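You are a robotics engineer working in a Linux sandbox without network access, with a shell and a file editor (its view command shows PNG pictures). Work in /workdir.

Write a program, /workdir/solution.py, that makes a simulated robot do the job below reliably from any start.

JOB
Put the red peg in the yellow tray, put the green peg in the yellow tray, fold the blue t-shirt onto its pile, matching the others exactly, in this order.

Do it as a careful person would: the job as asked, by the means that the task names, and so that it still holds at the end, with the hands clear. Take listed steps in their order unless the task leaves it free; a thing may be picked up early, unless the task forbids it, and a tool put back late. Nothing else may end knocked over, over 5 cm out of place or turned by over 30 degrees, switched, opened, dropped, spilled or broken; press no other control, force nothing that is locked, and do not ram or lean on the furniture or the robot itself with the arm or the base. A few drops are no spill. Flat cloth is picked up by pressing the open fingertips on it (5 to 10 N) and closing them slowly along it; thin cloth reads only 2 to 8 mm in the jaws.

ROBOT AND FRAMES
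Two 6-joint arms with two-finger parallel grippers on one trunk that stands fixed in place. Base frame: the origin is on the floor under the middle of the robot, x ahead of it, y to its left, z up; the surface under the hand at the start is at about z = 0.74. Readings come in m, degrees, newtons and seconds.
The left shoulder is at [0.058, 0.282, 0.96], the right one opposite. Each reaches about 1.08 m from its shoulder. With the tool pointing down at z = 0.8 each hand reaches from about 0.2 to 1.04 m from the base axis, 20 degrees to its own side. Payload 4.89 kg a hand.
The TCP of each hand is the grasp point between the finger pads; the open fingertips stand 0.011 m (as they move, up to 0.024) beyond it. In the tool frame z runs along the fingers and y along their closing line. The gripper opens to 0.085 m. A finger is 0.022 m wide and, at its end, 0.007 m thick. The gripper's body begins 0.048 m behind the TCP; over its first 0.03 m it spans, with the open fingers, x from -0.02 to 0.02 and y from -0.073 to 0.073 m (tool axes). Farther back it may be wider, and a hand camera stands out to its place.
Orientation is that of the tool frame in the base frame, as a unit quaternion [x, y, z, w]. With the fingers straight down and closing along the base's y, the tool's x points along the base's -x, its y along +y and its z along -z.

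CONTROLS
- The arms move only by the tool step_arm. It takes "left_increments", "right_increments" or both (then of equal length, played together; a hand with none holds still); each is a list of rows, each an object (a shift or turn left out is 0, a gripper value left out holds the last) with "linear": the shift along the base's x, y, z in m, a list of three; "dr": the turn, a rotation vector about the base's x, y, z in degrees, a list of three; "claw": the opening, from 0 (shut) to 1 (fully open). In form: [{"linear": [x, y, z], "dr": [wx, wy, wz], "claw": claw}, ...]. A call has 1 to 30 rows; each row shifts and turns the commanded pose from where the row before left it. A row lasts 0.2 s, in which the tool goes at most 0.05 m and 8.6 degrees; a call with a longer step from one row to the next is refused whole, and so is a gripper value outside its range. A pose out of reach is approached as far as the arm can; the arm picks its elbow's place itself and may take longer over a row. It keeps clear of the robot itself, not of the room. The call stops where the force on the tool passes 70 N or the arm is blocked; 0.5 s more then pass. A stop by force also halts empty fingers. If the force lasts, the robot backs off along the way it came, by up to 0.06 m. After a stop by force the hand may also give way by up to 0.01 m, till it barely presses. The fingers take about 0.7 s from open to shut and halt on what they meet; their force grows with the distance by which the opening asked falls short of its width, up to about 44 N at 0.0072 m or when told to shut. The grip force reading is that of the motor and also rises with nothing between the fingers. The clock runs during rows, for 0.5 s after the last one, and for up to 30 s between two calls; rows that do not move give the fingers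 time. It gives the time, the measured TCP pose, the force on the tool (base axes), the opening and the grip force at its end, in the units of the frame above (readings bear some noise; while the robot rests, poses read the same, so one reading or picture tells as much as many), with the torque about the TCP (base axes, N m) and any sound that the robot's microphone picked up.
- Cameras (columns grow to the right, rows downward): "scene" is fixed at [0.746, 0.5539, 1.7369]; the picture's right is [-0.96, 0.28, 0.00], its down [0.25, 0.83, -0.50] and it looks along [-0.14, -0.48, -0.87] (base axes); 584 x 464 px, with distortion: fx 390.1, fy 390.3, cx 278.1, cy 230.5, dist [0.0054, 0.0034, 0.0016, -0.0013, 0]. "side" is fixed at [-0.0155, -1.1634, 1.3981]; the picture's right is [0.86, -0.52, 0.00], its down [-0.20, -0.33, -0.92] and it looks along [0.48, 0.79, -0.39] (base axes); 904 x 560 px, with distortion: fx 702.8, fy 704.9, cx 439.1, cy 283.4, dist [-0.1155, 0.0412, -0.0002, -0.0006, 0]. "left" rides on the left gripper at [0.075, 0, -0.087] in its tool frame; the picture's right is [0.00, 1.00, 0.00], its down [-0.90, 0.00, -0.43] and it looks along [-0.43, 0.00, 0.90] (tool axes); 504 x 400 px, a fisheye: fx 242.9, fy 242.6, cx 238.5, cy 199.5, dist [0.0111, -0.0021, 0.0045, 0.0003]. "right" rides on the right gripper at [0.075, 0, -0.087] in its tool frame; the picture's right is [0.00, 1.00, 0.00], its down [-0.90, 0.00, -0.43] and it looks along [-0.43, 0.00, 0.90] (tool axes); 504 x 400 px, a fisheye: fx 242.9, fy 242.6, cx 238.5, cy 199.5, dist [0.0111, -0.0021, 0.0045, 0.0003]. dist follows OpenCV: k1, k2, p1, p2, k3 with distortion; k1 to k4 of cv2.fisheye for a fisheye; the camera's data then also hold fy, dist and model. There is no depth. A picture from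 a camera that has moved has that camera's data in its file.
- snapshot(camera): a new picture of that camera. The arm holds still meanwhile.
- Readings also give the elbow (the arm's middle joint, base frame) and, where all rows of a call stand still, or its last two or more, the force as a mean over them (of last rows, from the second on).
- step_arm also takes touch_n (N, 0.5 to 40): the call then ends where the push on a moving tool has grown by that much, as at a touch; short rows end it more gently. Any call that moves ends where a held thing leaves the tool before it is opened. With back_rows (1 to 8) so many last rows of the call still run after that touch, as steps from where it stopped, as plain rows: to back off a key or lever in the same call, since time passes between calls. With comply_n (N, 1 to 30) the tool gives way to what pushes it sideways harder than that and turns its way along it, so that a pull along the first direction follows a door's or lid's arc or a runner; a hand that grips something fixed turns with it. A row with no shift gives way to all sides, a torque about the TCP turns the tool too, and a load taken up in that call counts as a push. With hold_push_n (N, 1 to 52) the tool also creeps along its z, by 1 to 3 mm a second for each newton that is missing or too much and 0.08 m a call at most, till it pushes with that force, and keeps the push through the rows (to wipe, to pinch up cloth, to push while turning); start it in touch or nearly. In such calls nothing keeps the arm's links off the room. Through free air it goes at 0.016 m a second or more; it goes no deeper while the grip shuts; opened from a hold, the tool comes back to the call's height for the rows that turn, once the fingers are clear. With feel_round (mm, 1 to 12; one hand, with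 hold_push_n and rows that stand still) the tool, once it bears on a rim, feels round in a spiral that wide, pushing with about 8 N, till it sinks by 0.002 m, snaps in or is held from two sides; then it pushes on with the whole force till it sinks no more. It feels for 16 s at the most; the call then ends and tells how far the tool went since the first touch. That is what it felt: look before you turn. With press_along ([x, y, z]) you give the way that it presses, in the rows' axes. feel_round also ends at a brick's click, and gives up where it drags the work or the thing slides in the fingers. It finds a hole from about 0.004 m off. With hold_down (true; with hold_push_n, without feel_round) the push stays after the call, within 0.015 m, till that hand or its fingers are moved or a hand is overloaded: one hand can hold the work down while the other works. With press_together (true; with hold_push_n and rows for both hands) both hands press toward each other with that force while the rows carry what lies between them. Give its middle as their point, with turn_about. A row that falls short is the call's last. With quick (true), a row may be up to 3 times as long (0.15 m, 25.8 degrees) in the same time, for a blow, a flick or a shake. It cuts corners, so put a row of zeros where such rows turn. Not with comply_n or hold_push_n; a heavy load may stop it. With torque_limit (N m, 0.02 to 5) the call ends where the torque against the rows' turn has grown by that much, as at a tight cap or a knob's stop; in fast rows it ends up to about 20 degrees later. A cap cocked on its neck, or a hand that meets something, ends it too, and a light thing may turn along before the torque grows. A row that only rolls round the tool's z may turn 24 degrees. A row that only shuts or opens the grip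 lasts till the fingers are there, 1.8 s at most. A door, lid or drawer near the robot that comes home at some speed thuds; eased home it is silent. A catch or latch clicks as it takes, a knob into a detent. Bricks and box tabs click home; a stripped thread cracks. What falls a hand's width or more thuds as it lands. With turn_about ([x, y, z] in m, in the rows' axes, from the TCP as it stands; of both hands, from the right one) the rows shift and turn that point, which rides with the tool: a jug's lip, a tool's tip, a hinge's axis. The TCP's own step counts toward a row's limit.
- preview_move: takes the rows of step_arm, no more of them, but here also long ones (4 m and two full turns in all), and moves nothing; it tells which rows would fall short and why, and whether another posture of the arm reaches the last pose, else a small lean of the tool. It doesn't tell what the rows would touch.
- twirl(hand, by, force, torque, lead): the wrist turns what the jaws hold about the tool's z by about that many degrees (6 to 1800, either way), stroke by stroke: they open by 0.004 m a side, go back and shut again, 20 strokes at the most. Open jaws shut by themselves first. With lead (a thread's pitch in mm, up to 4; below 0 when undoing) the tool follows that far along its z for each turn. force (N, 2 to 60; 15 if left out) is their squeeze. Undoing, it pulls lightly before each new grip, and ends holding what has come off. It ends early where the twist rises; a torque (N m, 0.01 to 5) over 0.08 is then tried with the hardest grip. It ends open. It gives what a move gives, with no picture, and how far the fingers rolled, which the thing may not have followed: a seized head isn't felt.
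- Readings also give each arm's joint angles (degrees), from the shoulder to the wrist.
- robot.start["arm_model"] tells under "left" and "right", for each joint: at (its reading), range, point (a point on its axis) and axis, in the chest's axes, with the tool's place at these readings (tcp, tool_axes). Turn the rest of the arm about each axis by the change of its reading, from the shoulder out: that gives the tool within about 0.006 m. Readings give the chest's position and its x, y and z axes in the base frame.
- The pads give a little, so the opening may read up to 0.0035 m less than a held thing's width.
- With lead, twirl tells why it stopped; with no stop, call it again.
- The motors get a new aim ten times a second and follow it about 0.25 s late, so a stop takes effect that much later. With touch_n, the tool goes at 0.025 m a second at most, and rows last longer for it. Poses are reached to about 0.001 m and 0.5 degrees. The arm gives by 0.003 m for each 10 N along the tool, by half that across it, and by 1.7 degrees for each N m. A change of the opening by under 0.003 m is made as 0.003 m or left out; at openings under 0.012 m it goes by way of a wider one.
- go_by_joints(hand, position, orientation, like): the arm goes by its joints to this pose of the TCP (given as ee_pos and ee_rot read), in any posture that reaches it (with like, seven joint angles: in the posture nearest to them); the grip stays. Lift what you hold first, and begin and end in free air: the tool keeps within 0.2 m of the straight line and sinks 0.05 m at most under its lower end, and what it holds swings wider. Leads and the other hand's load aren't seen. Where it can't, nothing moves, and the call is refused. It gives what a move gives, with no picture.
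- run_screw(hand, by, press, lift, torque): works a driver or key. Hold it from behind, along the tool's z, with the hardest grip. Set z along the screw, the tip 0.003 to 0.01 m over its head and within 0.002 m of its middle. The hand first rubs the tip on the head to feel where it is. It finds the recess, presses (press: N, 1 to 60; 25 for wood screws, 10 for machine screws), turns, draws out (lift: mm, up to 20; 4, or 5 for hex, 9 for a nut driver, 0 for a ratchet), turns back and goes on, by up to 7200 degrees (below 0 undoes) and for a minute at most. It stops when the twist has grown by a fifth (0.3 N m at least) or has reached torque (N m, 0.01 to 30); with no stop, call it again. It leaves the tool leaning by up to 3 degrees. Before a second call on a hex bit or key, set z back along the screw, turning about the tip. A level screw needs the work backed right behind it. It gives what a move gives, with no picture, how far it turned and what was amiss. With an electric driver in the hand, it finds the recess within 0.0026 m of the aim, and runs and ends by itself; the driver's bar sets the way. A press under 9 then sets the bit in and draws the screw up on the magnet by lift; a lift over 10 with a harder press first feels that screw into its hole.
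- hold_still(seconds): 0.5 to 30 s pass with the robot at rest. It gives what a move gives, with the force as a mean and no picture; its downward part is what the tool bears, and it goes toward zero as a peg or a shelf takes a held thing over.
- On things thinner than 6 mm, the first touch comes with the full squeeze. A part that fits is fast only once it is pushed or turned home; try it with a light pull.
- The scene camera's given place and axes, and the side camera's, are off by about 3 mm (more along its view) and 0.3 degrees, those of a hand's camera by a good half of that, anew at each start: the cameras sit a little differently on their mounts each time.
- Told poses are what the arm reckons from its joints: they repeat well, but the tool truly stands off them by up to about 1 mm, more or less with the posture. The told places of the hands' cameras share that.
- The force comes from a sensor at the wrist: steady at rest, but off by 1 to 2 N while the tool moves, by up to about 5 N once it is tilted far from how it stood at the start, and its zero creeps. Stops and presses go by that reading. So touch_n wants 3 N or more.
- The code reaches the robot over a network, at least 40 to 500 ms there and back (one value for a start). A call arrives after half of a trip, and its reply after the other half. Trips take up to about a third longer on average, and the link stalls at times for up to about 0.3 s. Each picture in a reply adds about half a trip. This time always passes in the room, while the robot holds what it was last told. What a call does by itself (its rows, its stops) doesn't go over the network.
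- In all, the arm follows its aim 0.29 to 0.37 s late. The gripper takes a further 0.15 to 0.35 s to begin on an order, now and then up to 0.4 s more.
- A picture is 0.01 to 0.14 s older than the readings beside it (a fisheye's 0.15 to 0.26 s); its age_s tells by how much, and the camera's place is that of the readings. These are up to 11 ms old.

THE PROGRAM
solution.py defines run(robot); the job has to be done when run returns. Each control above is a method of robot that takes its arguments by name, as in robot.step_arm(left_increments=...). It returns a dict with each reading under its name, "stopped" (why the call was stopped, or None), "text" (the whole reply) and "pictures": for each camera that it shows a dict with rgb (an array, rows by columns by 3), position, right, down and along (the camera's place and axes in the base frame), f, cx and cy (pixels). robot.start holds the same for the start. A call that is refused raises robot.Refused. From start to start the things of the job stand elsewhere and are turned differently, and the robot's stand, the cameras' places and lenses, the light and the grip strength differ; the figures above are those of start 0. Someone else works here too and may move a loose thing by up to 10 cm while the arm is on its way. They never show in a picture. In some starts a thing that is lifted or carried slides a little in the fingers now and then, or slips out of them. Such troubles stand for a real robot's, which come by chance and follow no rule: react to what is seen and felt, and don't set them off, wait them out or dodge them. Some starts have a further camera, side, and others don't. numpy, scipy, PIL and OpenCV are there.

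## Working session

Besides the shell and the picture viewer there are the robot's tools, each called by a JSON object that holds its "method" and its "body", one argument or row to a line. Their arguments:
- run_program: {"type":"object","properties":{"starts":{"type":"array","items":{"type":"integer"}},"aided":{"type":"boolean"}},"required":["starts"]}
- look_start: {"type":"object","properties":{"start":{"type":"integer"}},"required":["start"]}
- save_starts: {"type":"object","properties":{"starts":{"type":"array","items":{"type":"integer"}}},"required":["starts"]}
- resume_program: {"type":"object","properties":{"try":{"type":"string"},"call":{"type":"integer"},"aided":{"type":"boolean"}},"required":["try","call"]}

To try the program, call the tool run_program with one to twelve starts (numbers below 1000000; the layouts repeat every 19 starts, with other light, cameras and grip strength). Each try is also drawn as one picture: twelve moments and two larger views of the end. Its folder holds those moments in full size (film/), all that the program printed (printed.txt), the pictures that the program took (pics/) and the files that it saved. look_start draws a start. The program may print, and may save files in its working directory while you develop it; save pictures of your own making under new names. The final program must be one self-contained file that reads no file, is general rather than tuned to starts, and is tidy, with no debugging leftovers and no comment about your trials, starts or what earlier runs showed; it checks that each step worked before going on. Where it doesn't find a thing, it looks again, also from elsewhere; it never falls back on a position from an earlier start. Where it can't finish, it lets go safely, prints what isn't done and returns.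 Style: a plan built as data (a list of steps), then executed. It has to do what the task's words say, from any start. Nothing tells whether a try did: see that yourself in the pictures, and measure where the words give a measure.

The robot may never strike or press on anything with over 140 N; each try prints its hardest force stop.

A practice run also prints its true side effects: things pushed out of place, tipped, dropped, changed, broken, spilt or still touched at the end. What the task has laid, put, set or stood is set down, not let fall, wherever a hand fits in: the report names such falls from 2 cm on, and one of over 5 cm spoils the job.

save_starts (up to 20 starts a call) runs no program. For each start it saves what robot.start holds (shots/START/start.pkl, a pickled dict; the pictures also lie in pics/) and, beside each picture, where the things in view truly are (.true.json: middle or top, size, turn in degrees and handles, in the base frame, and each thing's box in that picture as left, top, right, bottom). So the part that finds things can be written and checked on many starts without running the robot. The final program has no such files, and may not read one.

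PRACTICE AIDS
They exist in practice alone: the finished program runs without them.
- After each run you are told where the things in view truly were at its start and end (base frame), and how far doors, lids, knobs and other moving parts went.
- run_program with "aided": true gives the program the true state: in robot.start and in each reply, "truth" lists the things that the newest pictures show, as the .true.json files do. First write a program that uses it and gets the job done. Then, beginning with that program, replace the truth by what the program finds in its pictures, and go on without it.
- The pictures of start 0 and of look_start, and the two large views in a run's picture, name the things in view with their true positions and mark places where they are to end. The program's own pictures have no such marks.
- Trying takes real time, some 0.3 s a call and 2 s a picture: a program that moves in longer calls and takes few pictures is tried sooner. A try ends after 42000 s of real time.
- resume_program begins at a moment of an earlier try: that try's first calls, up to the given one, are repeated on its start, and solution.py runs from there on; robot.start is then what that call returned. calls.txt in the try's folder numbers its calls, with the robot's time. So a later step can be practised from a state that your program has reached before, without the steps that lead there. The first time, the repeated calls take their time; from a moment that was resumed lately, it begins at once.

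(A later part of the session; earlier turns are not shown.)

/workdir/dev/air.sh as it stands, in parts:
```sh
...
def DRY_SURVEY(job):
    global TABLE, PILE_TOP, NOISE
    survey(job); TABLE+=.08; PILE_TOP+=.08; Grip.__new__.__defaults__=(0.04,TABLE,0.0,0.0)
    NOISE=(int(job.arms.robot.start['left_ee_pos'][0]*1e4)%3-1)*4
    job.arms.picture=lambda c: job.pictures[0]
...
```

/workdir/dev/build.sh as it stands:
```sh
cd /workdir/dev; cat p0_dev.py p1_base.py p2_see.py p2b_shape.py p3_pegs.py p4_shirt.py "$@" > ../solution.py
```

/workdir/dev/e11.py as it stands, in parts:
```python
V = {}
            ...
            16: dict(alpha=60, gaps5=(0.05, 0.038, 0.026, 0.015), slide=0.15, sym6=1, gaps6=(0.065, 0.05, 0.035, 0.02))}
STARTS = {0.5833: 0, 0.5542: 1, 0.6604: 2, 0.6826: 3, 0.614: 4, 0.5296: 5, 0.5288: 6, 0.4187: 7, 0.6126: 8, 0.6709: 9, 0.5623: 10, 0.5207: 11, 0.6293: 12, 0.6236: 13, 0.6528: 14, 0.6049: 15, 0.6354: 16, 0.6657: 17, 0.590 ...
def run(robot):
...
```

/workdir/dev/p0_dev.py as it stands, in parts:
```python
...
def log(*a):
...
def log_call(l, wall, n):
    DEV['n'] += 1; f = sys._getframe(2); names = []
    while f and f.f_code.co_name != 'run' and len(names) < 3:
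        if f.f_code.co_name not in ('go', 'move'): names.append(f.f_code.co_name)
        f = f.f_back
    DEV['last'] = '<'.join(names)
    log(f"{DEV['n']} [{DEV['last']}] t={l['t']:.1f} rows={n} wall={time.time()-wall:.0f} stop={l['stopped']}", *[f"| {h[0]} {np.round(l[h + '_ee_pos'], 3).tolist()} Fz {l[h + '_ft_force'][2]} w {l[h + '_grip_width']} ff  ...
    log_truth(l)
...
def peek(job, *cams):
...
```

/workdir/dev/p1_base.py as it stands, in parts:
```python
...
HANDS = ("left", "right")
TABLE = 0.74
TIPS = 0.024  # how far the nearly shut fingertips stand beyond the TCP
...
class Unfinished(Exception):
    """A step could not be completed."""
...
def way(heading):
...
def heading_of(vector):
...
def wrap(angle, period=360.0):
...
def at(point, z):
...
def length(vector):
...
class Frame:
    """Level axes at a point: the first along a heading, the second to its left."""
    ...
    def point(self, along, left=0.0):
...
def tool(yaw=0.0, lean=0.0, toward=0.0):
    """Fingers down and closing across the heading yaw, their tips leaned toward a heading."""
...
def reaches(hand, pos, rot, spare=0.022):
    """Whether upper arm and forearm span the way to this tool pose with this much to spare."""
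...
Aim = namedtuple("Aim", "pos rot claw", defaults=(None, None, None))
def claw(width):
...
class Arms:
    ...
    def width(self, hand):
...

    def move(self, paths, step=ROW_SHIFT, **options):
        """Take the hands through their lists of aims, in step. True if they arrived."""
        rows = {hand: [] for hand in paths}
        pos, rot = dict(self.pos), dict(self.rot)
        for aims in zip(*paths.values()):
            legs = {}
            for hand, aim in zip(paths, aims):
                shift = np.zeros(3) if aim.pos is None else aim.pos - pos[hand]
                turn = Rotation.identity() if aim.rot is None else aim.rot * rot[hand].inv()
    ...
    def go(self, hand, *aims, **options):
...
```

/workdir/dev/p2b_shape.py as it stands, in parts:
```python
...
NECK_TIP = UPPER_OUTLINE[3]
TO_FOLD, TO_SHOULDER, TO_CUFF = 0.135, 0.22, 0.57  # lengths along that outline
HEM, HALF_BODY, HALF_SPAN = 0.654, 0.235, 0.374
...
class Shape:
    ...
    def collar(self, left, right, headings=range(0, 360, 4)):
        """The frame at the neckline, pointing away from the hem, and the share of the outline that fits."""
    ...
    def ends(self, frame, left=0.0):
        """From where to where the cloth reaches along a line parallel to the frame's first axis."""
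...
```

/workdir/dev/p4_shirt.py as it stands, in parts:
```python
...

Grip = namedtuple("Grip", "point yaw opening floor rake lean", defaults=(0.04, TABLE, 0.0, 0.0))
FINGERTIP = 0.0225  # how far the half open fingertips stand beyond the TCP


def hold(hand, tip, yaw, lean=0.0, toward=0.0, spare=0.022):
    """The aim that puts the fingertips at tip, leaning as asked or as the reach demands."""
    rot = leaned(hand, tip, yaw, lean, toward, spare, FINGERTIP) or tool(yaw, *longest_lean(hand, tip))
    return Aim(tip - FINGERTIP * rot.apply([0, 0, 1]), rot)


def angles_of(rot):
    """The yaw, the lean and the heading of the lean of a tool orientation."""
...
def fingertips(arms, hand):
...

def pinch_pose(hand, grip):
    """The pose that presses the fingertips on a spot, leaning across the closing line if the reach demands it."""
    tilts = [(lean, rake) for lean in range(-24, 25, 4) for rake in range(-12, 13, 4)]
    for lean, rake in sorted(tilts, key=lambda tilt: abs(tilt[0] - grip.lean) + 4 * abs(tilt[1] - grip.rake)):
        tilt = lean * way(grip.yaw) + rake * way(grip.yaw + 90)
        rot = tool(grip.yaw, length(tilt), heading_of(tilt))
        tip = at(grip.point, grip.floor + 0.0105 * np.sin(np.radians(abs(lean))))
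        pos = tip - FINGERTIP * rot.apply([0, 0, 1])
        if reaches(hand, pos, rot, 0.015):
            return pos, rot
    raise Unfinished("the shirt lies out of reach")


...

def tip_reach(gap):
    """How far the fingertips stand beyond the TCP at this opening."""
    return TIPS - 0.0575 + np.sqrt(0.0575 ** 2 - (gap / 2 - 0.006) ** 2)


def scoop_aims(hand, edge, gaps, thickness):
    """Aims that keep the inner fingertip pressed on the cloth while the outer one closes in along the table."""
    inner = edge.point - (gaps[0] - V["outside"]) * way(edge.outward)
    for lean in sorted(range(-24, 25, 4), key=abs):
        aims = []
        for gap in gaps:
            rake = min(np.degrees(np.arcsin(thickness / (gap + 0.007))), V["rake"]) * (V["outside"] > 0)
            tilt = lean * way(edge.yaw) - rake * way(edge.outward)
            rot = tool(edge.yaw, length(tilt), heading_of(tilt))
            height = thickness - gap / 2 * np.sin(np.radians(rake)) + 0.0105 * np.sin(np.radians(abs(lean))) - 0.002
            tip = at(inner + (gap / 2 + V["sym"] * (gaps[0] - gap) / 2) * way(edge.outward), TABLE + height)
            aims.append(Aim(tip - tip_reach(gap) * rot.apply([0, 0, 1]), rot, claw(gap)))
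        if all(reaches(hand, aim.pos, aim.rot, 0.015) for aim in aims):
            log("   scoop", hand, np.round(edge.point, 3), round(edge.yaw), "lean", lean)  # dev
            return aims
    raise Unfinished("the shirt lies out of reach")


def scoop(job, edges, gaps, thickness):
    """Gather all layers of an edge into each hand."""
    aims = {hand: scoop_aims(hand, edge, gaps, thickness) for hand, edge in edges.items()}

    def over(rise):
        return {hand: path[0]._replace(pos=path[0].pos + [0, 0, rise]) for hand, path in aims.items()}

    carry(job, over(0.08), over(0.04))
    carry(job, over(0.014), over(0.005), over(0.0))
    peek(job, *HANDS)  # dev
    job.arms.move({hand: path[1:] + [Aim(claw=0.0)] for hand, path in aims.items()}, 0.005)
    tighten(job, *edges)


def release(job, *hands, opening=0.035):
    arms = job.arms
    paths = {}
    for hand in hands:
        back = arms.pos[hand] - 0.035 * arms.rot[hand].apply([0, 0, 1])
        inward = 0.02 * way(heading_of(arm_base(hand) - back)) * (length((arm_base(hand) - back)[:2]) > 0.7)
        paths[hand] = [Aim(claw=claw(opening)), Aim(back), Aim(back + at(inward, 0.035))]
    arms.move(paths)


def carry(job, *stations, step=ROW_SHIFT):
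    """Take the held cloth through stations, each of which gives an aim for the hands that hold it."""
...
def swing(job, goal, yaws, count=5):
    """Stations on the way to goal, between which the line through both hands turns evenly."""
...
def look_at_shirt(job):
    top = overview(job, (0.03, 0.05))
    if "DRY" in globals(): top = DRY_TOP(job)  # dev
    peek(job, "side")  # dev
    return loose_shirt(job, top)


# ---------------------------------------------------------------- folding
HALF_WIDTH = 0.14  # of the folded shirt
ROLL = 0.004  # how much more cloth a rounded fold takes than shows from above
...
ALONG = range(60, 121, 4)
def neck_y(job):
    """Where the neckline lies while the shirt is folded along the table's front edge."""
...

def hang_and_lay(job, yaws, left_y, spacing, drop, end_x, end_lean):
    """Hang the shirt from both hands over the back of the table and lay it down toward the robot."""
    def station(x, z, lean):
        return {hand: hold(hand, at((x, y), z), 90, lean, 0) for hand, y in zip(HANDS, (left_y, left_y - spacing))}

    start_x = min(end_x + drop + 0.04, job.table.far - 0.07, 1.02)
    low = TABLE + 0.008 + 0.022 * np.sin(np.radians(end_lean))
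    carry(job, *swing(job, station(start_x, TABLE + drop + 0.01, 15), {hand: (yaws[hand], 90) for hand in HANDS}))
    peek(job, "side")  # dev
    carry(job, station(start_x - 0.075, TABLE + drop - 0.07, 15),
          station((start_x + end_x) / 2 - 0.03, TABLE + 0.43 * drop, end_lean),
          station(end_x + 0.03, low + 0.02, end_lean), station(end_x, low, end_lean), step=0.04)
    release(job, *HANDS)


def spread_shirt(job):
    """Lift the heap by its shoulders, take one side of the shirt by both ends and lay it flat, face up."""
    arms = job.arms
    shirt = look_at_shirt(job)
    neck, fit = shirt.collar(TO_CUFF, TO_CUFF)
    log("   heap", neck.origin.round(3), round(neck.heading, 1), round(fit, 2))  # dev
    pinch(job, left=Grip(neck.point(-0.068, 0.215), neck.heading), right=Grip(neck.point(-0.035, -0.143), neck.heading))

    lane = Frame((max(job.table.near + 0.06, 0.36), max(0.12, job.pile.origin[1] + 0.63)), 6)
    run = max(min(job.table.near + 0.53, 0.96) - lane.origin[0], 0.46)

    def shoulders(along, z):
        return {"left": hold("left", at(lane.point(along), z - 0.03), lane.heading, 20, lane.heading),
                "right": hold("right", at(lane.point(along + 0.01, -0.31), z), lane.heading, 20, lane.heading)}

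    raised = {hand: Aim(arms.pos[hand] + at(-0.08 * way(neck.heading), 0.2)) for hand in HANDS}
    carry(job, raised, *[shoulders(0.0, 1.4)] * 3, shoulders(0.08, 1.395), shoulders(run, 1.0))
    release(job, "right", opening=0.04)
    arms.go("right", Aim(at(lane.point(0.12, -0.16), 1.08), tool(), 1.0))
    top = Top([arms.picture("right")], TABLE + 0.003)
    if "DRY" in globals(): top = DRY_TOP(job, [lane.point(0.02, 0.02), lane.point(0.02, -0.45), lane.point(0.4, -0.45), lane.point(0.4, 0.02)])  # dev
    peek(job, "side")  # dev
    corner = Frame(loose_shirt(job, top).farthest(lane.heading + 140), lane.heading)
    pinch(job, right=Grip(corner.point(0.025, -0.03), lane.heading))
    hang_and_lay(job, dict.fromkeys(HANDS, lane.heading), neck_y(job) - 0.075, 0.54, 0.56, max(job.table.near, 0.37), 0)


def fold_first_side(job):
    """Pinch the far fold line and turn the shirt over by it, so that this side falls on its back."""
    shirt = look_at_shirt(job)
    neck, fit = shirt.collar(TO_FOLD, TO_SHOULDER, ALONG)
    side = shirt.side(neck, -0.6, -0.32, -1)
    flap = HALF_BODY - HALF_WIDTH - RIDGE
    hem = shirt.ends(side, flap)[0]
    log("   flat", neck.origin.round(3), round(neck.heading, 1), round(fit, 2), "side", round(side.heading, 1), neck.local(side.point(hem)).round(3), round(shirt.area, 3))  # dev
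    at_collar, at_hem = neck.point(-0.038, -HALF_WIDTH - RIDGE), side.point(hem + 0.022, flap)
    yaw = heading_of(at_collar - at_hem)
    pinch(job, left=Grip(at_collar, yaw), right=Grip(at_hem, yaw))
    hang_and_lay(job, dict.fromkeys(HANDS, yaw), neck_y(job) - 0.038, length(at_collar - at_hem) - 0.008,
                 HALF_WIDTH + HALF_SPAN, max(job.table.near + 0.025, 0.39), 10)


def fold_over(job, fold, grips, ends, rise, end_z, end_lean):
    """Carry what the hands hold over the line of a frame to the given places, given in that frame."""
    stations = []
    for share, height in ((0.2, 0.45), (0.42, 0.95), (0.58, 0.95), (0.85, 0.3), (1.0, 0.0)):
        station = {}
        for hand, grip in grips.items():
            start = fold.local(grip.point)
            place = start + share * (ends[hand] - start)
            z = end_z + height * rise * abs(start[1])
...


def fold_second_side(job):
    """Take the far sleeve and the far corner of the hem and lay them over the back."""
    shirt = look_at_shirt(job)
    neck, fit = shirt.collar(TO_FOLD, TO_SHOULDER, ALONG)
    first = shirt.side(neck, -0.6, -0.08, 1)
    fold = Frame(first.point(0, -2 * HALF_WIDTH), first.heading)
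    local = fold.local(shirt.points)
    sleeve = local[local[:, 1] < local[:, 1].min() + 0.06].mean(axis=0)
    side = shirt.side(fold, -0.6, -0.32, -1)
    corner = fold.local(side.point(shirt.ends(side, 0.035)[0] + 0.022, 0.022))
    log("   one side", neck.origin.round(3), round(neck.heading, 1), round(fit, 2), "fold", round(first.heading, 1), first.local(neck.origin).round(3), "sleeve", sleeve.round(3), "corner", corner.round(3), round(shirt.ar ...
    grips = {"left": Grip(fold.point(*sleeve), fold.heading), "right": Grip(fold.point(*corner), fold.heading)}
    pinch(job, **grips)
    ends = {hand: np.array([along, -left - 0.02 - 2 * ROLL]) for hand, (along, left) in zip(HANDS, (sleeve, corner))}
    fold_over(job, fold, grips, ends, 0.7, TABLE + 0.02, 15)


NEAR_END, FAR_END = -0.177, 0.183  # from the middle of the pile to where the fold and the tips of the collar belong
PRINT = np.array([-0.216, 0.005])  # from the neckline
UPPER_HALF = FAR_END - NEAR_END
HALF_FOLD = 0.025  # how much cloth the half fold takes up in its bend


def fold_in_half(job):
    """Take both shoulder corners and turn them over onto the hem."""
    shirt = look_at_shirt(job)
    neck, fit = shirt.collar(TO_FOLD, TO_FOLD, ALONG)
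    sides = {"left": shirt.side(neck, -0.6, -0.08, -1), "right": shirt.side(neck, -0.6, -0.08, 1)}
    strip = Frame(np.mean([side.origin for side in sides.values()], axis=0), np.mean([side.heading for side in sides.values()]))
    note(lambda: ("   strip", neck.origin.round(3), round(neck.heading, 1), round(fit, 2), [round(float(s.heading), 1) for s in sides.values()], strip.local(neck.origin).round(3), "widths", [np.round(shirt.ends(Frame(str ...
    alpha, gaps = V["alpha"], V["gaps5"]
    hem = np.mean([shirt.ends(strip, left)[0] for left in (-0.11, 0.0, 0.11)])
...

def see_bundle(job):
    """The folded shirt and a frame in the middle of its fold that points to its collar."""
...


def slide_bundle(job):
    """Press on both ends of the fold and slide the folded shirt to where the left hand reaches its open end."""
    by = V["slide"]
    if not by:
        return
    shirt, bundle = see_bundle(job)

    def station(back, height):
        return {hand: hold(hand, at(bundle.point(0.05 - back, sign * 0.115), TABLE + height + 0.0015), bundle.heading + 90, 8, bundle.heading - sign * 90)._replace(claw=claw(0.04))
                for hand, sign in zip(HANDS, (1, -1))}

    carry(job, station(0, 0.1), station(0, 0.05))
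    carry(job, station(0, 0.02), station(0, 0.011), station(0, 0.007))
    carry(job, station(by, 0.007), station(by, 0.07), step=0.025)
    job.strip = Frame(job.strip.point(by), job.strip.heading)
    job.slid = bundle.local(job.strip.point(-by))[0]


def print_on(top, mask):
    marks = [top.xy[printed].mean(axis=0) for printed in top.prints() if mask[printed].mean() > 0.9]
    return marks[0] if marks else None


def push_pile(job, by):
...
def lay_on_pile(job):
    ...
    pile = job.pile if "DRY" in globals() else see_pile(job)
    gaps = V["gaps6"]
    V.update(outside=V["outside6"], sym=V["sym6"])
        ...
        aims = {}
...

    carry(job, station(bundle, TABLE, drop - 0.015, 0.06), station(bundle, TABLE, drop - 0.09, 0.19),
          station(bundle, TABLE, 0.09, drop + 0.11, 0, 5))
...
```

```bash
cd /workdir/dev; cp p4_shirt.py p4_shirt_017.txt; python3 - <<'E'
import re
s=open('p0_dev.py').read()
s=s.replace("""Fz {l[h + '_ft_force'][2]} w""","""F {l[h + '_ft_force']} w""")
open('p0_dev.py','w').write(s)

s=open('p1_base.py').read()
s=s.replace('''    def move(self, paths''','''    def squeeze(self, hand):
        return self.reading[hand + "_finger_force"]

    def force(self, hand):
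        return np.array(self.reading[hand + "_ft_force"])

    def move(self, paths''')
open('p1_base.py','w').write(s)

s=open('p4_shirt.py').read()
a=s.index('Grip = namedtuple'); b=s.index('def hold(')
s=s[:a]+'''FINGERTIP = 0.0225  # how far the half open fingertips stand beyond the TCP
PRESS, STIFFNESS = 6.0, 3300.0  # the force of the fingertips on the cloth, and how the arm gives
FIRM = 10.0  # the least squeeze in which cloth does not slide


'''+s[b:]
a=s.index('def pinch_pose('); b=s.index('def release(')
s=s[:a]+'''def tip_reach(gap):
    """How far the fingertips stand beyond the TCP at this opening."""
    return TIPS - 0.0575 + np.sqrt(0.0575 ** 2 - (gap / 2 - 0.006) ** 2)


def gaps_from(opening):
    return np.linspace(opening, 0.015, 4)


def pressing(point, yaw, gap, lean, rake, height):
    """The aim with fingertips at a point, leaned along the heading yaw and raked across it."""
    tilt = lean * way(yaw) + rake * way(yaw + 90)
    rot = tool(yaw, length(tilt), heading_of(tilt))
    tip = at(point, TABLE + height + 0.0105 * np.sin(np.radians(abs(lean))))
    return Aim(tip - tip_reach(gap) * rot.apply([0, 0, 1]), rot, claw(gap))


def first_reached(hand, paths):
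    for path in paths:
        if all(reaches(hand, aim.pos, aim.rot, 0.015) for aim in path):
            log("   grip", hand, path[0].pos.round(3), np.round(angles_of(path[0].rot)))  # dev
            return path
    raise Unfinished("the shirt lies out of reach")


def pinch(hand, point, yaw):
    """Aims that raise a ridge along the heading yaw, the hand as upright as its reach allows."""
    tilts = sorted(((lean, rake) for lean in range(-24, 25, 4) for rake in range(-8, 9, 4)),
                   key=lambda tilt: abs(tilt[0]) + 4 * abs(tilt[1]))
    return first_reached(hand, ([pressing(point, yaw, gap, *tilt, 0.0) for gap in gaps_from(V["open"])] for tilt in tilts))


def scoop(hand, edge, yaw, opening, thickness, most_lean=24):
    """Aims that keep the inner fingertip pressed on the cloth while the outer one closes in along the table.

    The frame edge lies on the edge of the cloth and points away from it.
    """
    inward = np.sign(wrap(yaw - edge.heading))

    def aim(gap, lean):
        rake = min(np.arcsin(thickness / (gap + 0.007)), np.radians(18))
        return pressing(edge.point(0.005 - opening + gap / 2), yaw, gap, lean, inward * np.degrees(rake),
                        thickness - gap / 2 * np.sin(rake) - 0.002)

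    leans = sorted(range(-most_lean, most_lean + 1, 4), key=abs)
    return first_reached(hand, ([aim(gap, lean) for gap in gaps_from(opening)] for lean in leans))


def take_cloth(job, **paths):
    """Press the open fingertips on the cloth and close them along it until they hold it firmly."""
    arms = job.arms

    def over(rise):
        return {hand: path[0]._replace(pos=path[0].pos + [0, 0, rise]) for hand, path in paths.items()}

    carry(job, over(0.08), over(0.04))
    free = {hand: arms.force(hand)[2] for hand in paths}
    carry(job, over(0.014), over(0.005), over(0.0))
    closing = {}
    for hand, path in paths.items():
        sink = np.clip((V["press"] + free[hand] - arms.force(hand)[2]) / STIFFNESS, -0.002, 0.003)
        closing[hand] = [aim._replace(pos=aim.pos - [0, 0, sink]) for aim in path]
        if V["unload"]: closing[hand] += [Aim(claw=claw(0.012)), Aim(closing[hand][-1].pos + [0, 0, 0.0035])]  # dev
    arms.move({hand: path + [Aim(claw=0.0)] for hand, path in closing.items()}, 0.005)
    for _ in range(2):
        weak = [hand for hand in paths if arms.squeeze(hand) < FIRM or arms.width(hand) < 0.002]
        if weak:
            down = {hand: closing[hand][len(paths[hand]) - 1].pos for hand in weak}
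            arms.move({hand: [Aim(down[hand] + [0, 0, 0.008]), Aim(claw=claw(0.028)), Aim(down[hand]), Aim(), Aim(claw=0.0)]
                       for hand in weak})


def pull_taut(job, most):
    """Draw the right hand away from the left until the cloth pulls. Gives the spacing of the fingertips."""
    arms = job.arms

    def span():
        return (fingertips(arms, "right") - fingertips(arms, "left"))[:2]

    start = length(span())  # dev
    arms.go("right", Aim(), Aim(), Aim())  # dev
    away = max(most / length(span()) - 1, 0) * span()
    arms.go("right", Aim(arms.pos["right"] + at(away, 0)), step=0.004, touch_n=3)
    arms.go("right", Aim(), Aim())  # dev
    log("   taut", round(start, 3), "->", round(length(span()), 3), "of", round(most, 3))  # dev
    return length(span()) - V["ease"]


'''+s[b:]
s=s.replace('''def release(job, *hands, opening=0.035):''','''def release(job, *hands, opening=0.04):''')

a=s.index('def hang_and_lay('); b=s.index('def spread_shirt(')
s=s[:a]+'''def hang_and_lay(job, yaws, left_y, spacing, most, drop, end_x, end_lean):
    """Hang the shirt from both hands over the back of the table and lay it down toward the robot."""
    def station(x, z, lean):
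        return {hand: hold(hand, at((x, y), z), 90, lean, 0) for hand, y in zip(HANDS, (left_y, left_y - spacing))}

    start_x = min(end_x + drop + 0.04, job.table.far - 0.07, 1.02)
    low = TABLE + 0.008 + 0.022 * np.sin(np.radians(end_lean))
    carry(job, *swing(job, station(start_x, TABLE + drop + 0.01, 15), {hand: (yaws[hand], 90) for hand in HANDS}))
    spacing = pull_taut(job, most)
    peek(job, "side", "scene")  # dev
    carry(job, station(start_x - 0.075, TABLE + drop - 0.07, 15),
          station((start_x + end_x) / 2 - 0.03, TABLE + 0.43 * drop, end_lean),
          station(end_x + 0.03, low + 0.02, end_lean), station(end_x, low, end_lean), step=0.04)
    release(job, *HANDS)


'''+s[b:]
s=s.replace('''    pinch(job, left=Grip(neck.point(-0.068, 0.215), neck.heading), right=Grip(neck.point(-0.035, -0.143), neck.heading))
''','''    take_cloth(job, left=pinch("left", neck.point(-0.068, 0.215), neck.heading),
               right=pinch("right", neck.point(-0.035, -0.143), neck.heading))
''')
s=s.replace('''at(lane.point(along + 0.01, -0.31), z)''','''at(lane.point(along + 0.01, V["open"] - 0.35), z)''')
s=s.replace('''release(job, "right", opening=0.04)''','''release(job, "right")''')
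s=s.replace('''    pinch(job, right=Grip(corner.point(0.025, -0.03), lane.heading))
    hang_and_lay(job, dict.fromkeys(HANDS, lane.heading), neck_y(job) - 0.075, 0.54, 0.56, max(job.table.near, 0.37), 0)''',
'''    take_cloth(job, right=pinch("right", corner.point(0.025, -0.01 - V["open"] / 2), lane.heading))
    hang_and_lay(job, dict.fromkeys(HANDS, lane.heading), neck_y(job) - 0.075, 0.53, 0.6, 0.56, max(job.table.near, 0.37), 0)''')
s=s.replace('''    pinch(job, left=Grip(at_collar, yaw), right=Grip(at_hem, yaw))
    hang_and_lay(job, dict.fromkeys(HANDS, yaw), neck_y(job) - 0.038, length(at_collar - at_hem) - 0.008,
                 HALF_WIDTH + HALF_SPAN, max(job.table.near + 0.025, 0.39), 10)''',
'''    take_cloth(job, left=pinch("left", at_collar, yaw), right=pinch("right", at_hem, yaw))
    hang_and_lay(job, dict.fromkeys(HANDS, yaw), neck_y(job) - 0.038, length(at_collar - at_hem) - 0.02, 0.625,
                 HALF_WIDTH + HALF_SPAN + 0.02 - V["open"] / 2, max(job.table.near + 0.005, 0.37) + V["open"] / 2, V["lean3"])''')
s=s.replace('side.point(hem + 0.022, flap)','side.point(hem + 0.025, flap)')

a=s.index('def fold_over('); b=s.index('NEAR_END, FAR_END =')
s=s[:a]+'''def fold_second_side(job):
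    """Take the far sleeve and the far corner of the hem and lay them over the back."""
    shirt = look_at_shirt(job)
    neck, fit = shirt.collar(TO_FOLD, TO_SHOULDER, ALONG)
    first = shirt.side(neck, -0.6, -0.08, 1)
    fold = Frame(first.point(0, -2 * HALF_WIDTH), first.heading)
    local = fold.local(shirt.points)
    sleeve = local[local[:, 1] < local[:, 1].min() + 0.04 + V["open"] / 2].mean(axis=0)
    side = shirt.side(fold, -0.6, -0.32, -1)
    corner = fold.local(side.point(shirt.ends(side, 0.035)[0] + 0.025, 0.002 + V["open"] / 2))
    log("   one side", neck.origin.round(3), round(neck.heading, 1), round(fit, 2), "fold", round(first.heading, 1), first.local(neck.origin).round(3), "sleeve", sleeve.round(3), "corner", corner.round(3), round(shirt.area, 3), "edge", [round(float(shirt.ends(Frame(first.point(u), first.heading + 90))[1]), 3) for u in (-0.04, -0.15, -0.3, -0.45, -0.6)])  # dev
    grips = dict(zip(HANDS, (sleeve, corner)))
    take_cloth(job, **{hand: pinch(hand, fold.point(*grip), fold.heading) for hand, grip in grips.items()})

    def station(share, height):
        aims = {}
        for hand, (along, left) in grips.items():
            flap = -left - V["open"] / 2
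            tip = fold.point(along, left + share * (flap - 2 * ROLL - left))
            aims[hand] = hold(hand, at(tip, TABLE + 0.02 + height * flap), fold.heading, share * V["lean4"], fold.heading - 90)
        return aims

    carry(job, station(0.2, 0.38), station(0.42, 0.8), station(0.6, 0.8), station(0.86, 0.27), station(1.0, 0.0), step=0.04)
    peek(job, "side")  # dev
    release(job, *HANDS)


'''+s[b:]

a=s.index('    alpha, gaps = V["alpha"]'); b=s.index('def see_bundle(')
s=s[:a]+'''    alpha, opening = V["alpha"], V["open5"]
    hem = np.mean([shirt.ends(strip, left)[0] for left in (-0.11, 0.0, 0.11)])
    crease = (NECK_TIP[0] + hem) / 2 - (UPPER_HALF - (NECK_TIP[0] - hem - HALF_FOLD) / 2)
    signs = dict(zip(HANDS, (-1, 1)))
    paths, starts = {}, {}
    for hand, sign in signs.items():
        corner = np.array([shirt.ends(strip, sign * 0.12)[1] - 0.006,
                           shirt.ends(Frame(strip.point(-0.045), strip.heading + 90))[int(sign > 0)]])
        corner -= (0, sign * 0.011 * max(35 - alpha, 0) / 35)
        edge = Frame(strip.point(*corner), strip.heading + sign * alpha)
        paths[hand] = scoop(hand, edge, edge.heading - 90, opening, 0.004)
        starts[hand] = strip.local(edge.point(0.007 - opening))
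        log("     ", hand, "corner", corner.round(3), "start", starts[hand].round(3), "hem", round(hem, 3), "crease", round(crease, 3))  # dev
    job.strip = Frame(strip.point(hem), strip.heading)
    take_cloth(job, **paths)
    flap = np.mean([start[0] for start in starts.values()]) - crease
    middle, spacing = (starts["right"][1] + starts["left"][1]) / 2, starts["right"][1] - starts["left"][1]

    def station(past, height, turn, ahead=0.0, back=0.0):
        aims = {}
        for hand, sign in signs.items():
            along = crease - past + (starts[hand][0] - crease - flap) * way(turn)[0]
            yaw = strip.heading - 90 + sign * heading_of((way(alpha)[0], way(alpha)[1] * way(turn)[0]))
            lean = min(np.degrees(np.arcsin(way(alpha)[1] * way(turn)[1])), 55)
            tilt = lean * way(yaw + 90 - sign * 90) + back * way(strip.heading)
            rot = tool(yaw, length(tilt), heading_of(tilt)) * Rotation.from_euler("x", -ahead * (hand == "right"), degrees=True)
            aims[hand] = hold(hand, at(strip.point(along, middle + sign * spacing / 2), TABLE + 0.02 + height), *angles_of(rot))
        return aims

    carry(job, station(0.03 - flap, 0.045, 35, 35), station(0.125 - flap, 0.14, 80, 55),
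          station(-0.05, flap - 0.04, 92, 40), station(0.04, flap - 0.04, 100, 20), step=0.04)
    peek(job, "side")  # dev
    spacing = pull_taut(job, spacing + V["wider5"]) if V["taut5"] else spacing + V["wider5"]
    peek(job, "side")  # dev
    end, tip = flap + V["over5"], V["tip5"]
    carry(job, station(end - 0.2, 0.25, 110, 10), station(end - 0.095, 0.15, 135, 0, tip / 2),
          station(end - 0.012 + V["back5"], 0.05, 165, 0, tip), station(end, 0.0, 180, 0, tip), step=0.035)
    peek(job, "side", "scene")  # dev
    release(job, *HANDS)


'''+s[b:]

a=s.index('def slide_bundle('); b=s.index('def print_on(')
s=s[:a]+'''def slide_bundle(job):
    """Press on both ends of the fold and slide the folded shirt to where the left hand reaches its open end."""
    job.slid = None
    for by in np.arange(0, 0.2, 0.02):
        if reaches("left", at(job.strip.point(0.02 + by, -0.14), TABLE + 0.03), tool(0, 8, job.strip.heading + 180)):
            break
    log("   slide", by)  # dev
    if not by:
        return
    shirt, bundle = see_bundle(job)

    def station(back, height):
        return {hand: hold(hand, at(bundle.point(0.05 - back, sign * 0.115), TABLE + height + 0.0015), bundle.heading + 90, 8, bundle.heading - sign * 90)._replace(claw=claw(0.04))
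                for hand, sign in zip(HANDS, (1, -1))}

    carry(job, station(0, 0.1), station(0, 0.05))
    carry(job, station(0, 0.02), station(0, 0.011), station(0, 0.007))
    carry(job, station(by + 0.02, 0.007), station(by + 0.02, 0.07), step=0.025)
    job.slid = bundle.local(job.strip.origin)[0]
    job.strip = Frame(job.strip.point(by + 0.015), job.strip.heading)


'''+s[b:]

a=s.index('    gaps = V["gaps6"]'); b=s.index('    carry(job, station(bundle, TABLE, drop - 0.015')
s=s[:a]+'''    opening = V["open6"]
    drop = (job.slid or bundle.local(job.strip.origin)[0]) - V["short6"]
    upper = max(shirt.ends(bundle, left)[1] for left in np.arange(-0.09, 0.09, 0.004)) + 0.004
    signs = dict(zip(HANDS, (1, -1)))
    sides = dict(zip(HANDS, shirt.ends(Frame(bundle.point(drop), bundle.heading + 90))[::-1]))
    take_cloth(job, **{hand: scoop(hand, Frame(bundle.point(drop, sides[hand]), bundle.heading + sign * 90),
                                   bundle.heading, opening, 0.008) for hand, sign in signs.items()})
    peek(job, "side")  # dev
    middle, spacing = (sides["left"] + sides["right"]) / 2, sides["left"] - sides["right"] - 2 * (opening - 0.013)

    def station(frame, floor, along, height, forward=0.0, inward=15.0):
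        aims = {}
        for hand, sign in signs.items():
            tilt = np.array([forward, -sign * inward]) @ frame.axes
            aims[hand] = hold(hand, at(frame.point(along, middle + sign * spacing / 2), floor + height), frame.heading,
                              length(tilt), heading_of(tilt), 0.01)
        return aims

'''+s[b:]
s=s.replace('''    peek(job, "side")  # dev
    near = (NEAR_END''','''    peek(job, "side")  # dev
    if V["taut6"]: spacing = pull_taut(job, spacing + 0.025)
    middle += V["left6"]
    near = (NEAR_END''')
open('p4_shirt.py','w').write(s)

e=open('e11.py').read()
a=e.index('BASE ='); b=e.index('STARTS =')
e=e[:a]+'''BASE = dict(open=0.055, press=6, unload=0, ease=0.003, lean3=22, lean4=20, alpha=40, open5=0.045, taut5=1, wider5=0.02, over5=0.005, back5=0.0, tip5=0,
            open6=0.055, short6=0.018, taut6=1, left6=0.005, lean6=35, inward6=20)
VARIANTS = {0: dict(alpha=50, taut5=0, wider5=0.003, taut6=0),
            17: dict(open=0.04, lean3=10, lean4=15, unload=1, alpha=30),
            10: dict(alpha=40, back5=0.015, tip5=20),
            9: dict(open=0.04, lean3=10, lean4=15, press=9, alpha=50, back5=0.015),
            14: dict(open=0.065, lean3=30, alpha=30, taut5=0, wider5=0.003, open5=0.055),
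            12: dict(open=0.05, unload=1, alpha=40, tip5=20, open6=0.048)}
'''+e[b:]
open('e12.py','w').write(e)
E
sed -i 's/; Grip.__new__.__defaults__=(0.04,TABLE,0.0,0.0)//' air.sh
sh build.sh e12.py; cd ..; for n in 0 4 -4; do NOISE=$n python3 dev/dry.py 0 17 10 9 14 12 2>&1 | tail -40; done
```

```text
start 0
  call 47 fold_first_side carry 834  left use 0.96 [-29.   2.  33.  89.  80.  63.] [ -9.  38. 166. 206.  88.  82.]
  call 48 fold_first_side release 837  left use 0.14 [-31. -17. 164. 167.  79.  61.] [-29.  21. 167. 206.  80.  63.]
  t 154.6
start 17
  t 165.4
start 10
  call 47 fold_first_side carry 834  left use 0.96 [-32.   2.  34.  89.  78.  60.] [-10.  38. 166. 205.  87.  81.]
  call 48 fold_first_side release 837  left use 0.14 [-34. -18. 164. 165.  78.  58.] [-32.  20. 167. 205.  78.  60.]
  call 65 fold_in_half carry 732  clear 0.040 (1, 5)
  t 163.0
start 9
  call 65 fold_in_half carry 732  clear 0.036 (3, 6)
  t 163.6
start 14
  call 65 fold_in_half carry 732  clear 0.037 (3, 6)
  call 67 fold_in_half take_cloth 937  wall -0.019
  call 68 fold_in_half take_cloth 937  wall -0.019
  call 69 fold_in_half take_cloth 937  wall -0.019
  t 189.1
start 12
  call 47 fold_first_side carry 834  left use 0.96 [-28.   2.  33.  89.  80.  64.] [ -8.  38. 166. 207.  88.  82.]
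  call 48 fold_first_side release 837  left use 0.14 [-30. -17. 165. 167.  79.  62.] [-28.  21. 168. 207.  80.  64.]
  t 165.0
start 0
  call 47 fold_first_side carry 834  left use 0.96 [-29.   2.  33.  89.  80.  63.] [ -9.  38. 166. 206.  88.  82.]
  call 48 fold_first_side release 837  left use 0.14 [-31. -17. 164. 167.  79.  61.] [-29.  21. 167. 206.  80.  63.]
  call 65 fold_in_half carry 732  clear 0.039 (3, 6)
  t 155.4
start 17
  t 165.4
start 10
  call 47 fold_first_side carry 834  left use 0.96 [-32.   2.  34.  89.  78.  60.] [-10.  38. 166. 205.  87.  81.]
  call 48 fold_first_side release 837  left use 0.14 [-34. -18. 164. 165.  78.  58.] [-32.  20. 167. 205.  78.  60.]
  t 163.4
start 9
  t 164.2
start 14
  call 65 fold_in_half carry 732  wall -0.019
  call 66 fold_in_half carry 734  wall -0.019
  call 67 fold_in_half take_cloth 937  wall -0.011
  call 68 fold_in_half take_cloth 937  wall -0.011
  call 69 fold_in_half take_cloth 937  wall -0.011
  t 189.7
start 12
  call 47 fold_first_side carry 834  left use 0.96 [-28.   2.  33.  89.  80.  64.] [ -8.  38. 166. 207.  88.  82.]
  call 48 fold_first_side release 837  left use 0.14 [-30. -17. 165. 167.  79.  62.] [-28.  21. 168. 207.  80.  64.]
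  call 65 fold_in_half carry 732  clear 0.037 (3, 6)
  t 165.2
start 0
  call 47 fold_first_side carry 834  left use 0.96 [-29.   2.  33.  89.  80.  63.] [ -9.  38. 166. 206.  88.  82.]
  call 48 fold_first_side release 837  left use 0.14 [-31. -17. 164. 167.  79.  61.] [-29.  21. 167. 206.  80.  63.]
  call 65 fold_in_half carry 732  clear 0.036 (3, 6)
  t 154.6
start 17
  call 65 fold_in_half carry 732  clear 0.040 (1, 5)
  t 165.0
start 10
  call 47 fold_first_side carry 834  left use 0.96 [-32.   2.  34.  89.  78.  60.] [-10.  38. 166. 205.  87.  81.]
  call 48 fold_first_side release 837  left use 0.14 [-34. -18. 164. 165.  78.  58.] [-32.  20. 167. 205.  78.  60.]
  t 163.2
start 9
  call 65 fold_in_half carry 732  clear 0.027 (3, 6)
  t 163.8
start 14
  call 65 fold_in_half carry 732  clear 0.039 (3, 6)
  t 177.8
start 12
  call 47 fold_first_side carry 834  left use 0.96 [-28.   2.  33.  89.  80.  64.] [ -8.  38. 166. 207.  88.  82.]
  call 48 fold_first_side release 837  left use 0.14 [-30. -17. 165. 167.  79.  62.] [-28.  21. 168. 207.  80.  64.]
  call 65 fold_in_half carry 732  clear 0.037 (3, 6)
  t 164.8
```

```bash
cd /workdir/dev; sed -i 's/max(job.table.near + 0.005, 0.37) + V\["open"\] \/ 2/max(job.table.near + 0.005, 0.405) + V["open"] \/ 2/' p4_shirt.py; sed -i 's/lean3=22/lean3=18/; s/lean3=30/lean3=25/' e12.py; sh build.sh e12.py; cd ..; rm -f tmp/log.txt; for n in 0 4 -4; do NOISE=$n python3 dev/dry.py 0 17 10 9 14 12 2>&1 | tail -40; done; grep -E "slide|push|STAGE spread" tmp/log.txt | grep -v "\[" | head -40 | tr '\n' ' '; grep "   grip" tmp/log.txt | sed -n '45,55p'
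```

```text
start 0
  t 154.6
start 17
  t 165.0
start 10
  call 65 fold_in_half carry 732  clear 0.040 (1, 5)
  t 163.0
start 9
  call 65 fold_in_half carry 732  clear 0.036 (3, 6)
  t 163.2
start 14
  call 65 fold_in_half carry 732  clear 0.037 (3, 6)
  call 67 fold_in_half take_cloth 937  wall -0.019
  call 68 fold_in_half take_cloth 937  wall -0.019
  call 69 fold_in_half take_cloth 937  wall -0.019
  t 188.9
start 12
  t 164.8
start 0
  call 65 fold_in_half carry 732  clear 0.039 (3, 6)
  t 155.4
start 17
  t 165.0
start 10
  t 163.4
start 9
  t 164.0
start 14
  call 65 fold_in_half carry 732  wall -0.019
  call 66 fold_in_half carry 734  wall -0.019
  call 67 fold_in_half take_cloth 937  wall -0.011
  call 68 fold_in_half take_cloth 937  wall -0.011
  call 69 fold_in_half take_cloth 937  wall -0.011
  t 189.5
start 12
  call 65 fold_in_half carry 732  clear 0.037 (3, 6)
  t 165.0
start 0
  call 65 fold_in_half carry 732  clear 0.036 (3, 6)
  t 154.6
start 17
  call 65 fold_in_half carry 732  clear 0.040 (1, 5)
  t 164.6
start 10
  t 163.2
start 9
  call 65 fold_in_half carry 732  clear 0.027 (3, 6)
  t 163.6
start 14
  call 65 fold_in_half carry 732  clear 0.039 (3, 6)
  t 177.6
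start 12
  call 65 fold_in_half carry 732  clear 0.037 (3, 6)
  t 164.6
STAGE spread_shirt STAGE slide_bundle    slide 0.0    push 0.0 STAGE spread_shirt STAGE slide_bundle    slide 0.0    push 0.0 STAGE spread_shirt STAGE slide_bundle    slide 0.0    push 0.0 STAGE spread_shirt STAGE slide_bundle    slide 0.0    push 0.0 STAGE spread_shirt STAGE slide_bundle    slide 0.04    push 0.08 STAGE spread_shirt STAGE slide_bundle    slide 0.0    push 0.0 STAGE spread_shirt STAGE slide_bundle    slide 0.0    push 0.0 STAGE spread_shirt STAGE slide_bundle    slide 0.0    push 0.0 STAGE spread_shirt STAGE slide_bundle    slide 0.0    push 0.0 STAGE spread_shirt STAGE slide_bundle    slide 0.0    push 0.0    grip left [0.758 0.02  0.758] [1. 0. 0.]
   grip right [ 0.798 -0.337  0.758] [1. 0. 0.]
   grip right [0.557 0.103 0.758] [6. 0. 0.]
   grip left [0.802 0.378 0.758] [90.  0.  0.]
   grip right [ 0.802 -0.216  0.758] [90.  0.  0.]
   grip left [0.94  0.252 0.758] [90.  0.  0.]
   grip right [ 0.813 -0.215  0.758] [90.  0.  0.]
   grip left [0.741 0.386 0.76 ] [ -30.    4. -120.]
   grip right [0.482 0.385 0.761] [ 30.   5. -13.]
   grip left [ 0.734 -0.164  0.764] [ -90.   14. -122.]
   grip right [ 0.491 -0.168  0.762] [-90.   7.   0.]
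```

{"method": "run_program", "body": {
  "starts": [0,17,10,9,14,12],
  "aided": true
}}

```text
start 0: the program ran to its end; ended at 314 s after 153 calls; force stops 0; side effects: none; picture: runs/018_start0/film.png
truly, at the start (base frame, m): red peg middle [0.707, 0.401, 0.748], turned 88.0 degrees; peg tray top [0.78, -0.44, 0.744], turned -90.0 degrees; green peg middle [0.77, 0.426, 0.748], turned 123.0 degrees; blue t-shirt middle [0.582, 0.017, 0.749], its own corners (two of the hem, then the upper outer ends) [[0.611, -0.001, 0.767], [0.553, 0.109, 0.75], [0.649, -0.08, 0.771], [0.55, 0.338, 0.741]], the middle of its top edge [0.744, 0.006, 0.742], 43% lying open; folded blue t-shirt middle [0.514, -0.444, 0.769], turned -88.0 degrees; folded blue t-shirt middle [0.532, -0.449, 0.749], turned -91.0 degrees
truly, at the end (base frame, m): red peg middle [0.78, -0.466, 0.752], turned -3.0 degrees; peg tray top [0.78, -0.44, 0.744], turned -90.0 degrees; green peg middle [0.78, -0.418, 0.752], turned -179.0 degrees; blue t-shirt middle [0.506, -0.436, 0.793], its own corners (two of the hem, then the upper outer ends) [[0.622, -0.376, 0.801], [0.61, -0.485, 0.793], [0.572, -0.506, 0.789], [0.559, -0.347, 0.788]], the middle of its top edge [0.699, -0.422, 0.781], 30% lying open; folded blue t-shirt middle [0.514, -0.444, 0.769], turned -88.0 degrees; folded blue t-shirt middle [0.532, -0.449, 0.749], turned -91.0 degrees

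start 17: the program ran to its end; ended at 370 s after 153 calls; force stops 0; side effects: none; picture: runs/018_start17/film.png
truly, at the start (base frame, m): red peg middle [0.526, 0.402, 0.748], turned 40.0 degrees; peg tray top [0.78, -0.44, 0.744], turned -90.0 degrees; green peg middle [0.637, 0.355, 0.748], turned -42.0 degrees; blue t-shirt middle [0.476, 0.002, 0.749], its own corners (two of the hem, then the upper outer ends) [[0.501, -0.022, 0.767], [0.465, 0.098, 0.75], [0.522, -0.106, 0.771], [0.507, 0.323, 0.741]], the middle of its top edge [0.633, -0.04, 0.742], 44% lying open; folded blue t-shirt middle [0.52, -0.443, 0.769], turned -88.0 degrees; folded blue t-shirt middle [0.537, -0.448, 0.749], turned -90.0 degrees
truly, at the end (base frame, m): red peg middle [0.78, -0.464, 0.752], turned 0.0 degrees; peg tray top [0.78, -0.44, 0.744], turned -90.0 degrees; green peg middle [0.779, -0.418, 0.752], turned 0.0 degrees; blue t-shirt middle [0.504, -0.437, 0.792], its own corners (two of the hem, then the upper outer ends) [[0.615, -0.334, 0.806], [0.629, -0.471, 0.788], [0.561, -0.556, 0.792], [0.557, -0.298, 0.783]], the middle of its top edge [0.689, -0.432, 0.781], 29% lying open; folded blue t-shirt middle [0.52, -0.443, 0.769], turned -88.0 degrees; folded blue t-shirt middle [0.537, -0.448, 0.749], turned -90.0 degrees; yellow tray middle [0.78, -0.44, 0.755], turned -90.0 degrees

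start 10: the program ran to its end; ended at 307 s after 147 calls; force stops 0; side effects: none; picture: runs/018_start10/film.png
truly, at the start (base frame, m): red peg middle [0.671, 0.507, 0.748], turned 14.0 degrees; peg tray top [0.83, -0.44, 0.744], turned -90.0 degrees; green peg middle [0.694, 0.271, 0.748], turned -95.0 degrees; blue t-shirt middle [0.551, -0.007, 0.749], its own corners (two of the hem, then the upper outer ends) [[0.577, -0.03, 0.767], [0.537, 0.088, 0.75], [0.601, -0.115, 0.771], [0.573, 0.315, 0.741]], the middle of its top edge [0.709, -0.045, 0.742], 44% lying open; folded blue t-shirt middle [0.57, -0.424, 0.769], turned -88.0 degrees; folded blue t-shirt middle [0.588, -0.43, 0.749], turned -91.0 degrees
truly, at the end (base frame, m): red peg middle [0.827, -0.465, 0.752], turned -2.0 degrees; peg tray top [0.83, -0.44, 0.744], turned -90.0 degrees; green peg middle [0.826, -0.417, 0.752], turned -179.0 degrees; blue t-shirt middle [0.536, -0.445, 0.795], its own corners (two of the hem, then the upper outer ends) [[0.401, -0.424, 0.781], [0.642, -0.517, 0.78], [0.636, -0.544, 0.802], [0.578, -0.282, 0.789]], the middle of its top edge [0.739, -0.429, 0.781], 31% lying open; folded blue t-shirt middle [0.57, -0.424, 0.769], turned -88.0 degrees; folded blue t-shirt middle [0.588, -0.43, 0.749], turned -91.0 degrees; yellow tray middle [0.83, -0.44, 0.755], turned -90.0 degrees

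start 9: the program ran to its end; ended at 316 s after 146 calls; force stops 0; side effects: none; picture: runs/018_start9/film.png
truly, at the start (base frame, m): red peg middle [0.679, 0.383, 0.748], turned 59.0 degrees; peg tray top [0.83, -0.49, 0.744], turned -90.0 degrees; green peg middle [0.528, 0.368, 0.748], turned 20.0 degrees; blue t-shirt middle [0.555, -0.041, 0.749], its own corners (two of the hem, then the upper outer ends) [[0.582, -0.063, 0.767], [0.537, 0.054, 0.75], [0.61, -0.146, 0.771], [0.562, 0.282, 0.741]], the middle of its top edge [0.715, -0.071, 0.742], 44% lying open; folded blue t-shirt middle [0.56, -0.519, 0.769], turned -87.0 degrees; folded blue t-shirt middle [0.577, -0.522, 0.749], turned -89.0 degrees; yellow tray middle [0.83, -0.49, 0.755], turned -90.0 degrees
truly, at the end (base frame, m): red peg middle [0.827, -0.514, 0.752], turned -1.0 degrees; peg tray top [0.83, -0.49, 0.744], turned -90.0 degrees; green peg middle [0.829, -0.468, 0.752], turned -2.0 degrees; blue t-shirt middle [0.542, -0.521, 0.792], its own corners (two of the hem, then the upper outer ends) [[0.664, -0.42, 0.794], [0.659, -0.565, 0.792], [0.637, -0.605, 0.789], [0.565, -0.387, 0.787]], the middle of its top edge [0.728, -0.501, 0.781], 30% lying open; folded blue t-shirt middle [0.56, -0.519, 0.769], turned -87.0 degrees; folded blue t-shirt middle [0.577, -0.522, 0.749], turned -89.0 degrees

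start 14: the program ran to its end; ended at 367 s after 194 calls; force stops 0; side effects: none; picture: runs/018_start14/film.png
truly, at the start (base frame, m): red peg middle [0.818, 0.352, 0.748], turned -67.0 degrees; peg tray top [0.93, -0.59, 0.744], turned -90.0 degrees; green peg middle [0.791, 0.211, 0.748], turned 152.0 degrees; blue t-shirt middle [0.671, -0.157, 0.749], its own corners (two of the hem, then the upper outer ends) [[0.697, -0.18, 0.767], [0.657, -0.062, 0.75], [0.721, -0.264, 0.771], [0.693, 0.165, 0.741]], the middle of its top edge [0.829, -0.195, 0.742], 44% lying open; folded blue t-shirt middle [0.664, -0.576, 0.769], turned -88.0 degrees; folded blue t-shirt middle [0.682, -0.582, 0.749], turned -91.0 degrees
truly, at the end (base frame, m): red peg middle [0.931, -0.617, 0.752], turned -3.0 degrees; peg tray top [0.93, -0.59, 0.744], turned -90.0 degrees; green peg middle [0.929, -0.571, 0.752], turned -179.0 degrees; blue t-shirt middle [0.641, -0.563, 0.793], its own corners (two of the hem, then the upper outer ends) [[0.748, -0.516, 0.793], [0.773, -0.613, 0.786], [0.736, -0.641, 0.788], [0.649, -0.437, 0.8]], the middle of its top edge [0.824, -0.547, 0.781], 29% lying open; folded blue t-shirt middle [0.664, -0.571, 0.769], turned -87.0 degrees; folded blue t-shirt middle [0.681, -0.565, 0.749], turned -88.0 degrees

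start 12: the program ran to its end; ended at 302 s after 147 calls; force stops 0; side effects: none; picture: runs/018_start12/film.png
truly, at the start (base frame, m): red peg middle [0.496, 0.402, 0.748], turned 129.0 degrees; peg tray top [0.78, -0.44, 0.744], turned -90.0 degrees; green peg middle [0.67, 0.395, 0.748], turned 140.0 degrees; blue t-shirt middle [0.521, -0.007, 0.749], its own corners (two of the hem, then the upper outer ends) [[0.547, -0.03, 0.767], [0.507, 0.088, 0.75], [0.571, -0.114, 0.771], [0.543, 0.315, 0.741]], the middle of its top edge [0.679, -0.045, 0.742], 44% lying open; yellow tray middle [0.78, -0.44, 0.755], turned -90.0 degrees; folded blue t-shirt middle [0.508, -0.448, 0.769], turned -90.0 degrees; folded blue t-shirt middle [0.525, -0.456, 0.749], turned -93.0 degrees
truly, at the end (base frame, m): red peg middle [0.779, -0.468, 0.752], turned 180.0 degrees; peg tray top [0.78, -0.44, 0.744], turned -90.0 degrees; green peg middle [0.779, -0.417, 0.752], turned -179.0 degrees; blue t-shirt middle [0.496, -0.449, 0.792], its own corners (two of the hem, then the upper outer ends) [[0.618, -0.374, 0.792], [0.63, -0.512, 0.785], [0.565, -0.578, 0.789], [0.548, -0.37, 0.793]], the middle of its top edge [0.686, -0.443, 0.781], 31% lying open; folded blue t-shirt middle [0.508, -0.448, 0.769], turned -90.0 degrees; folded blue t-shirt middle [0.525, -0.456, 0.749], turned -93.0 degrees
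```

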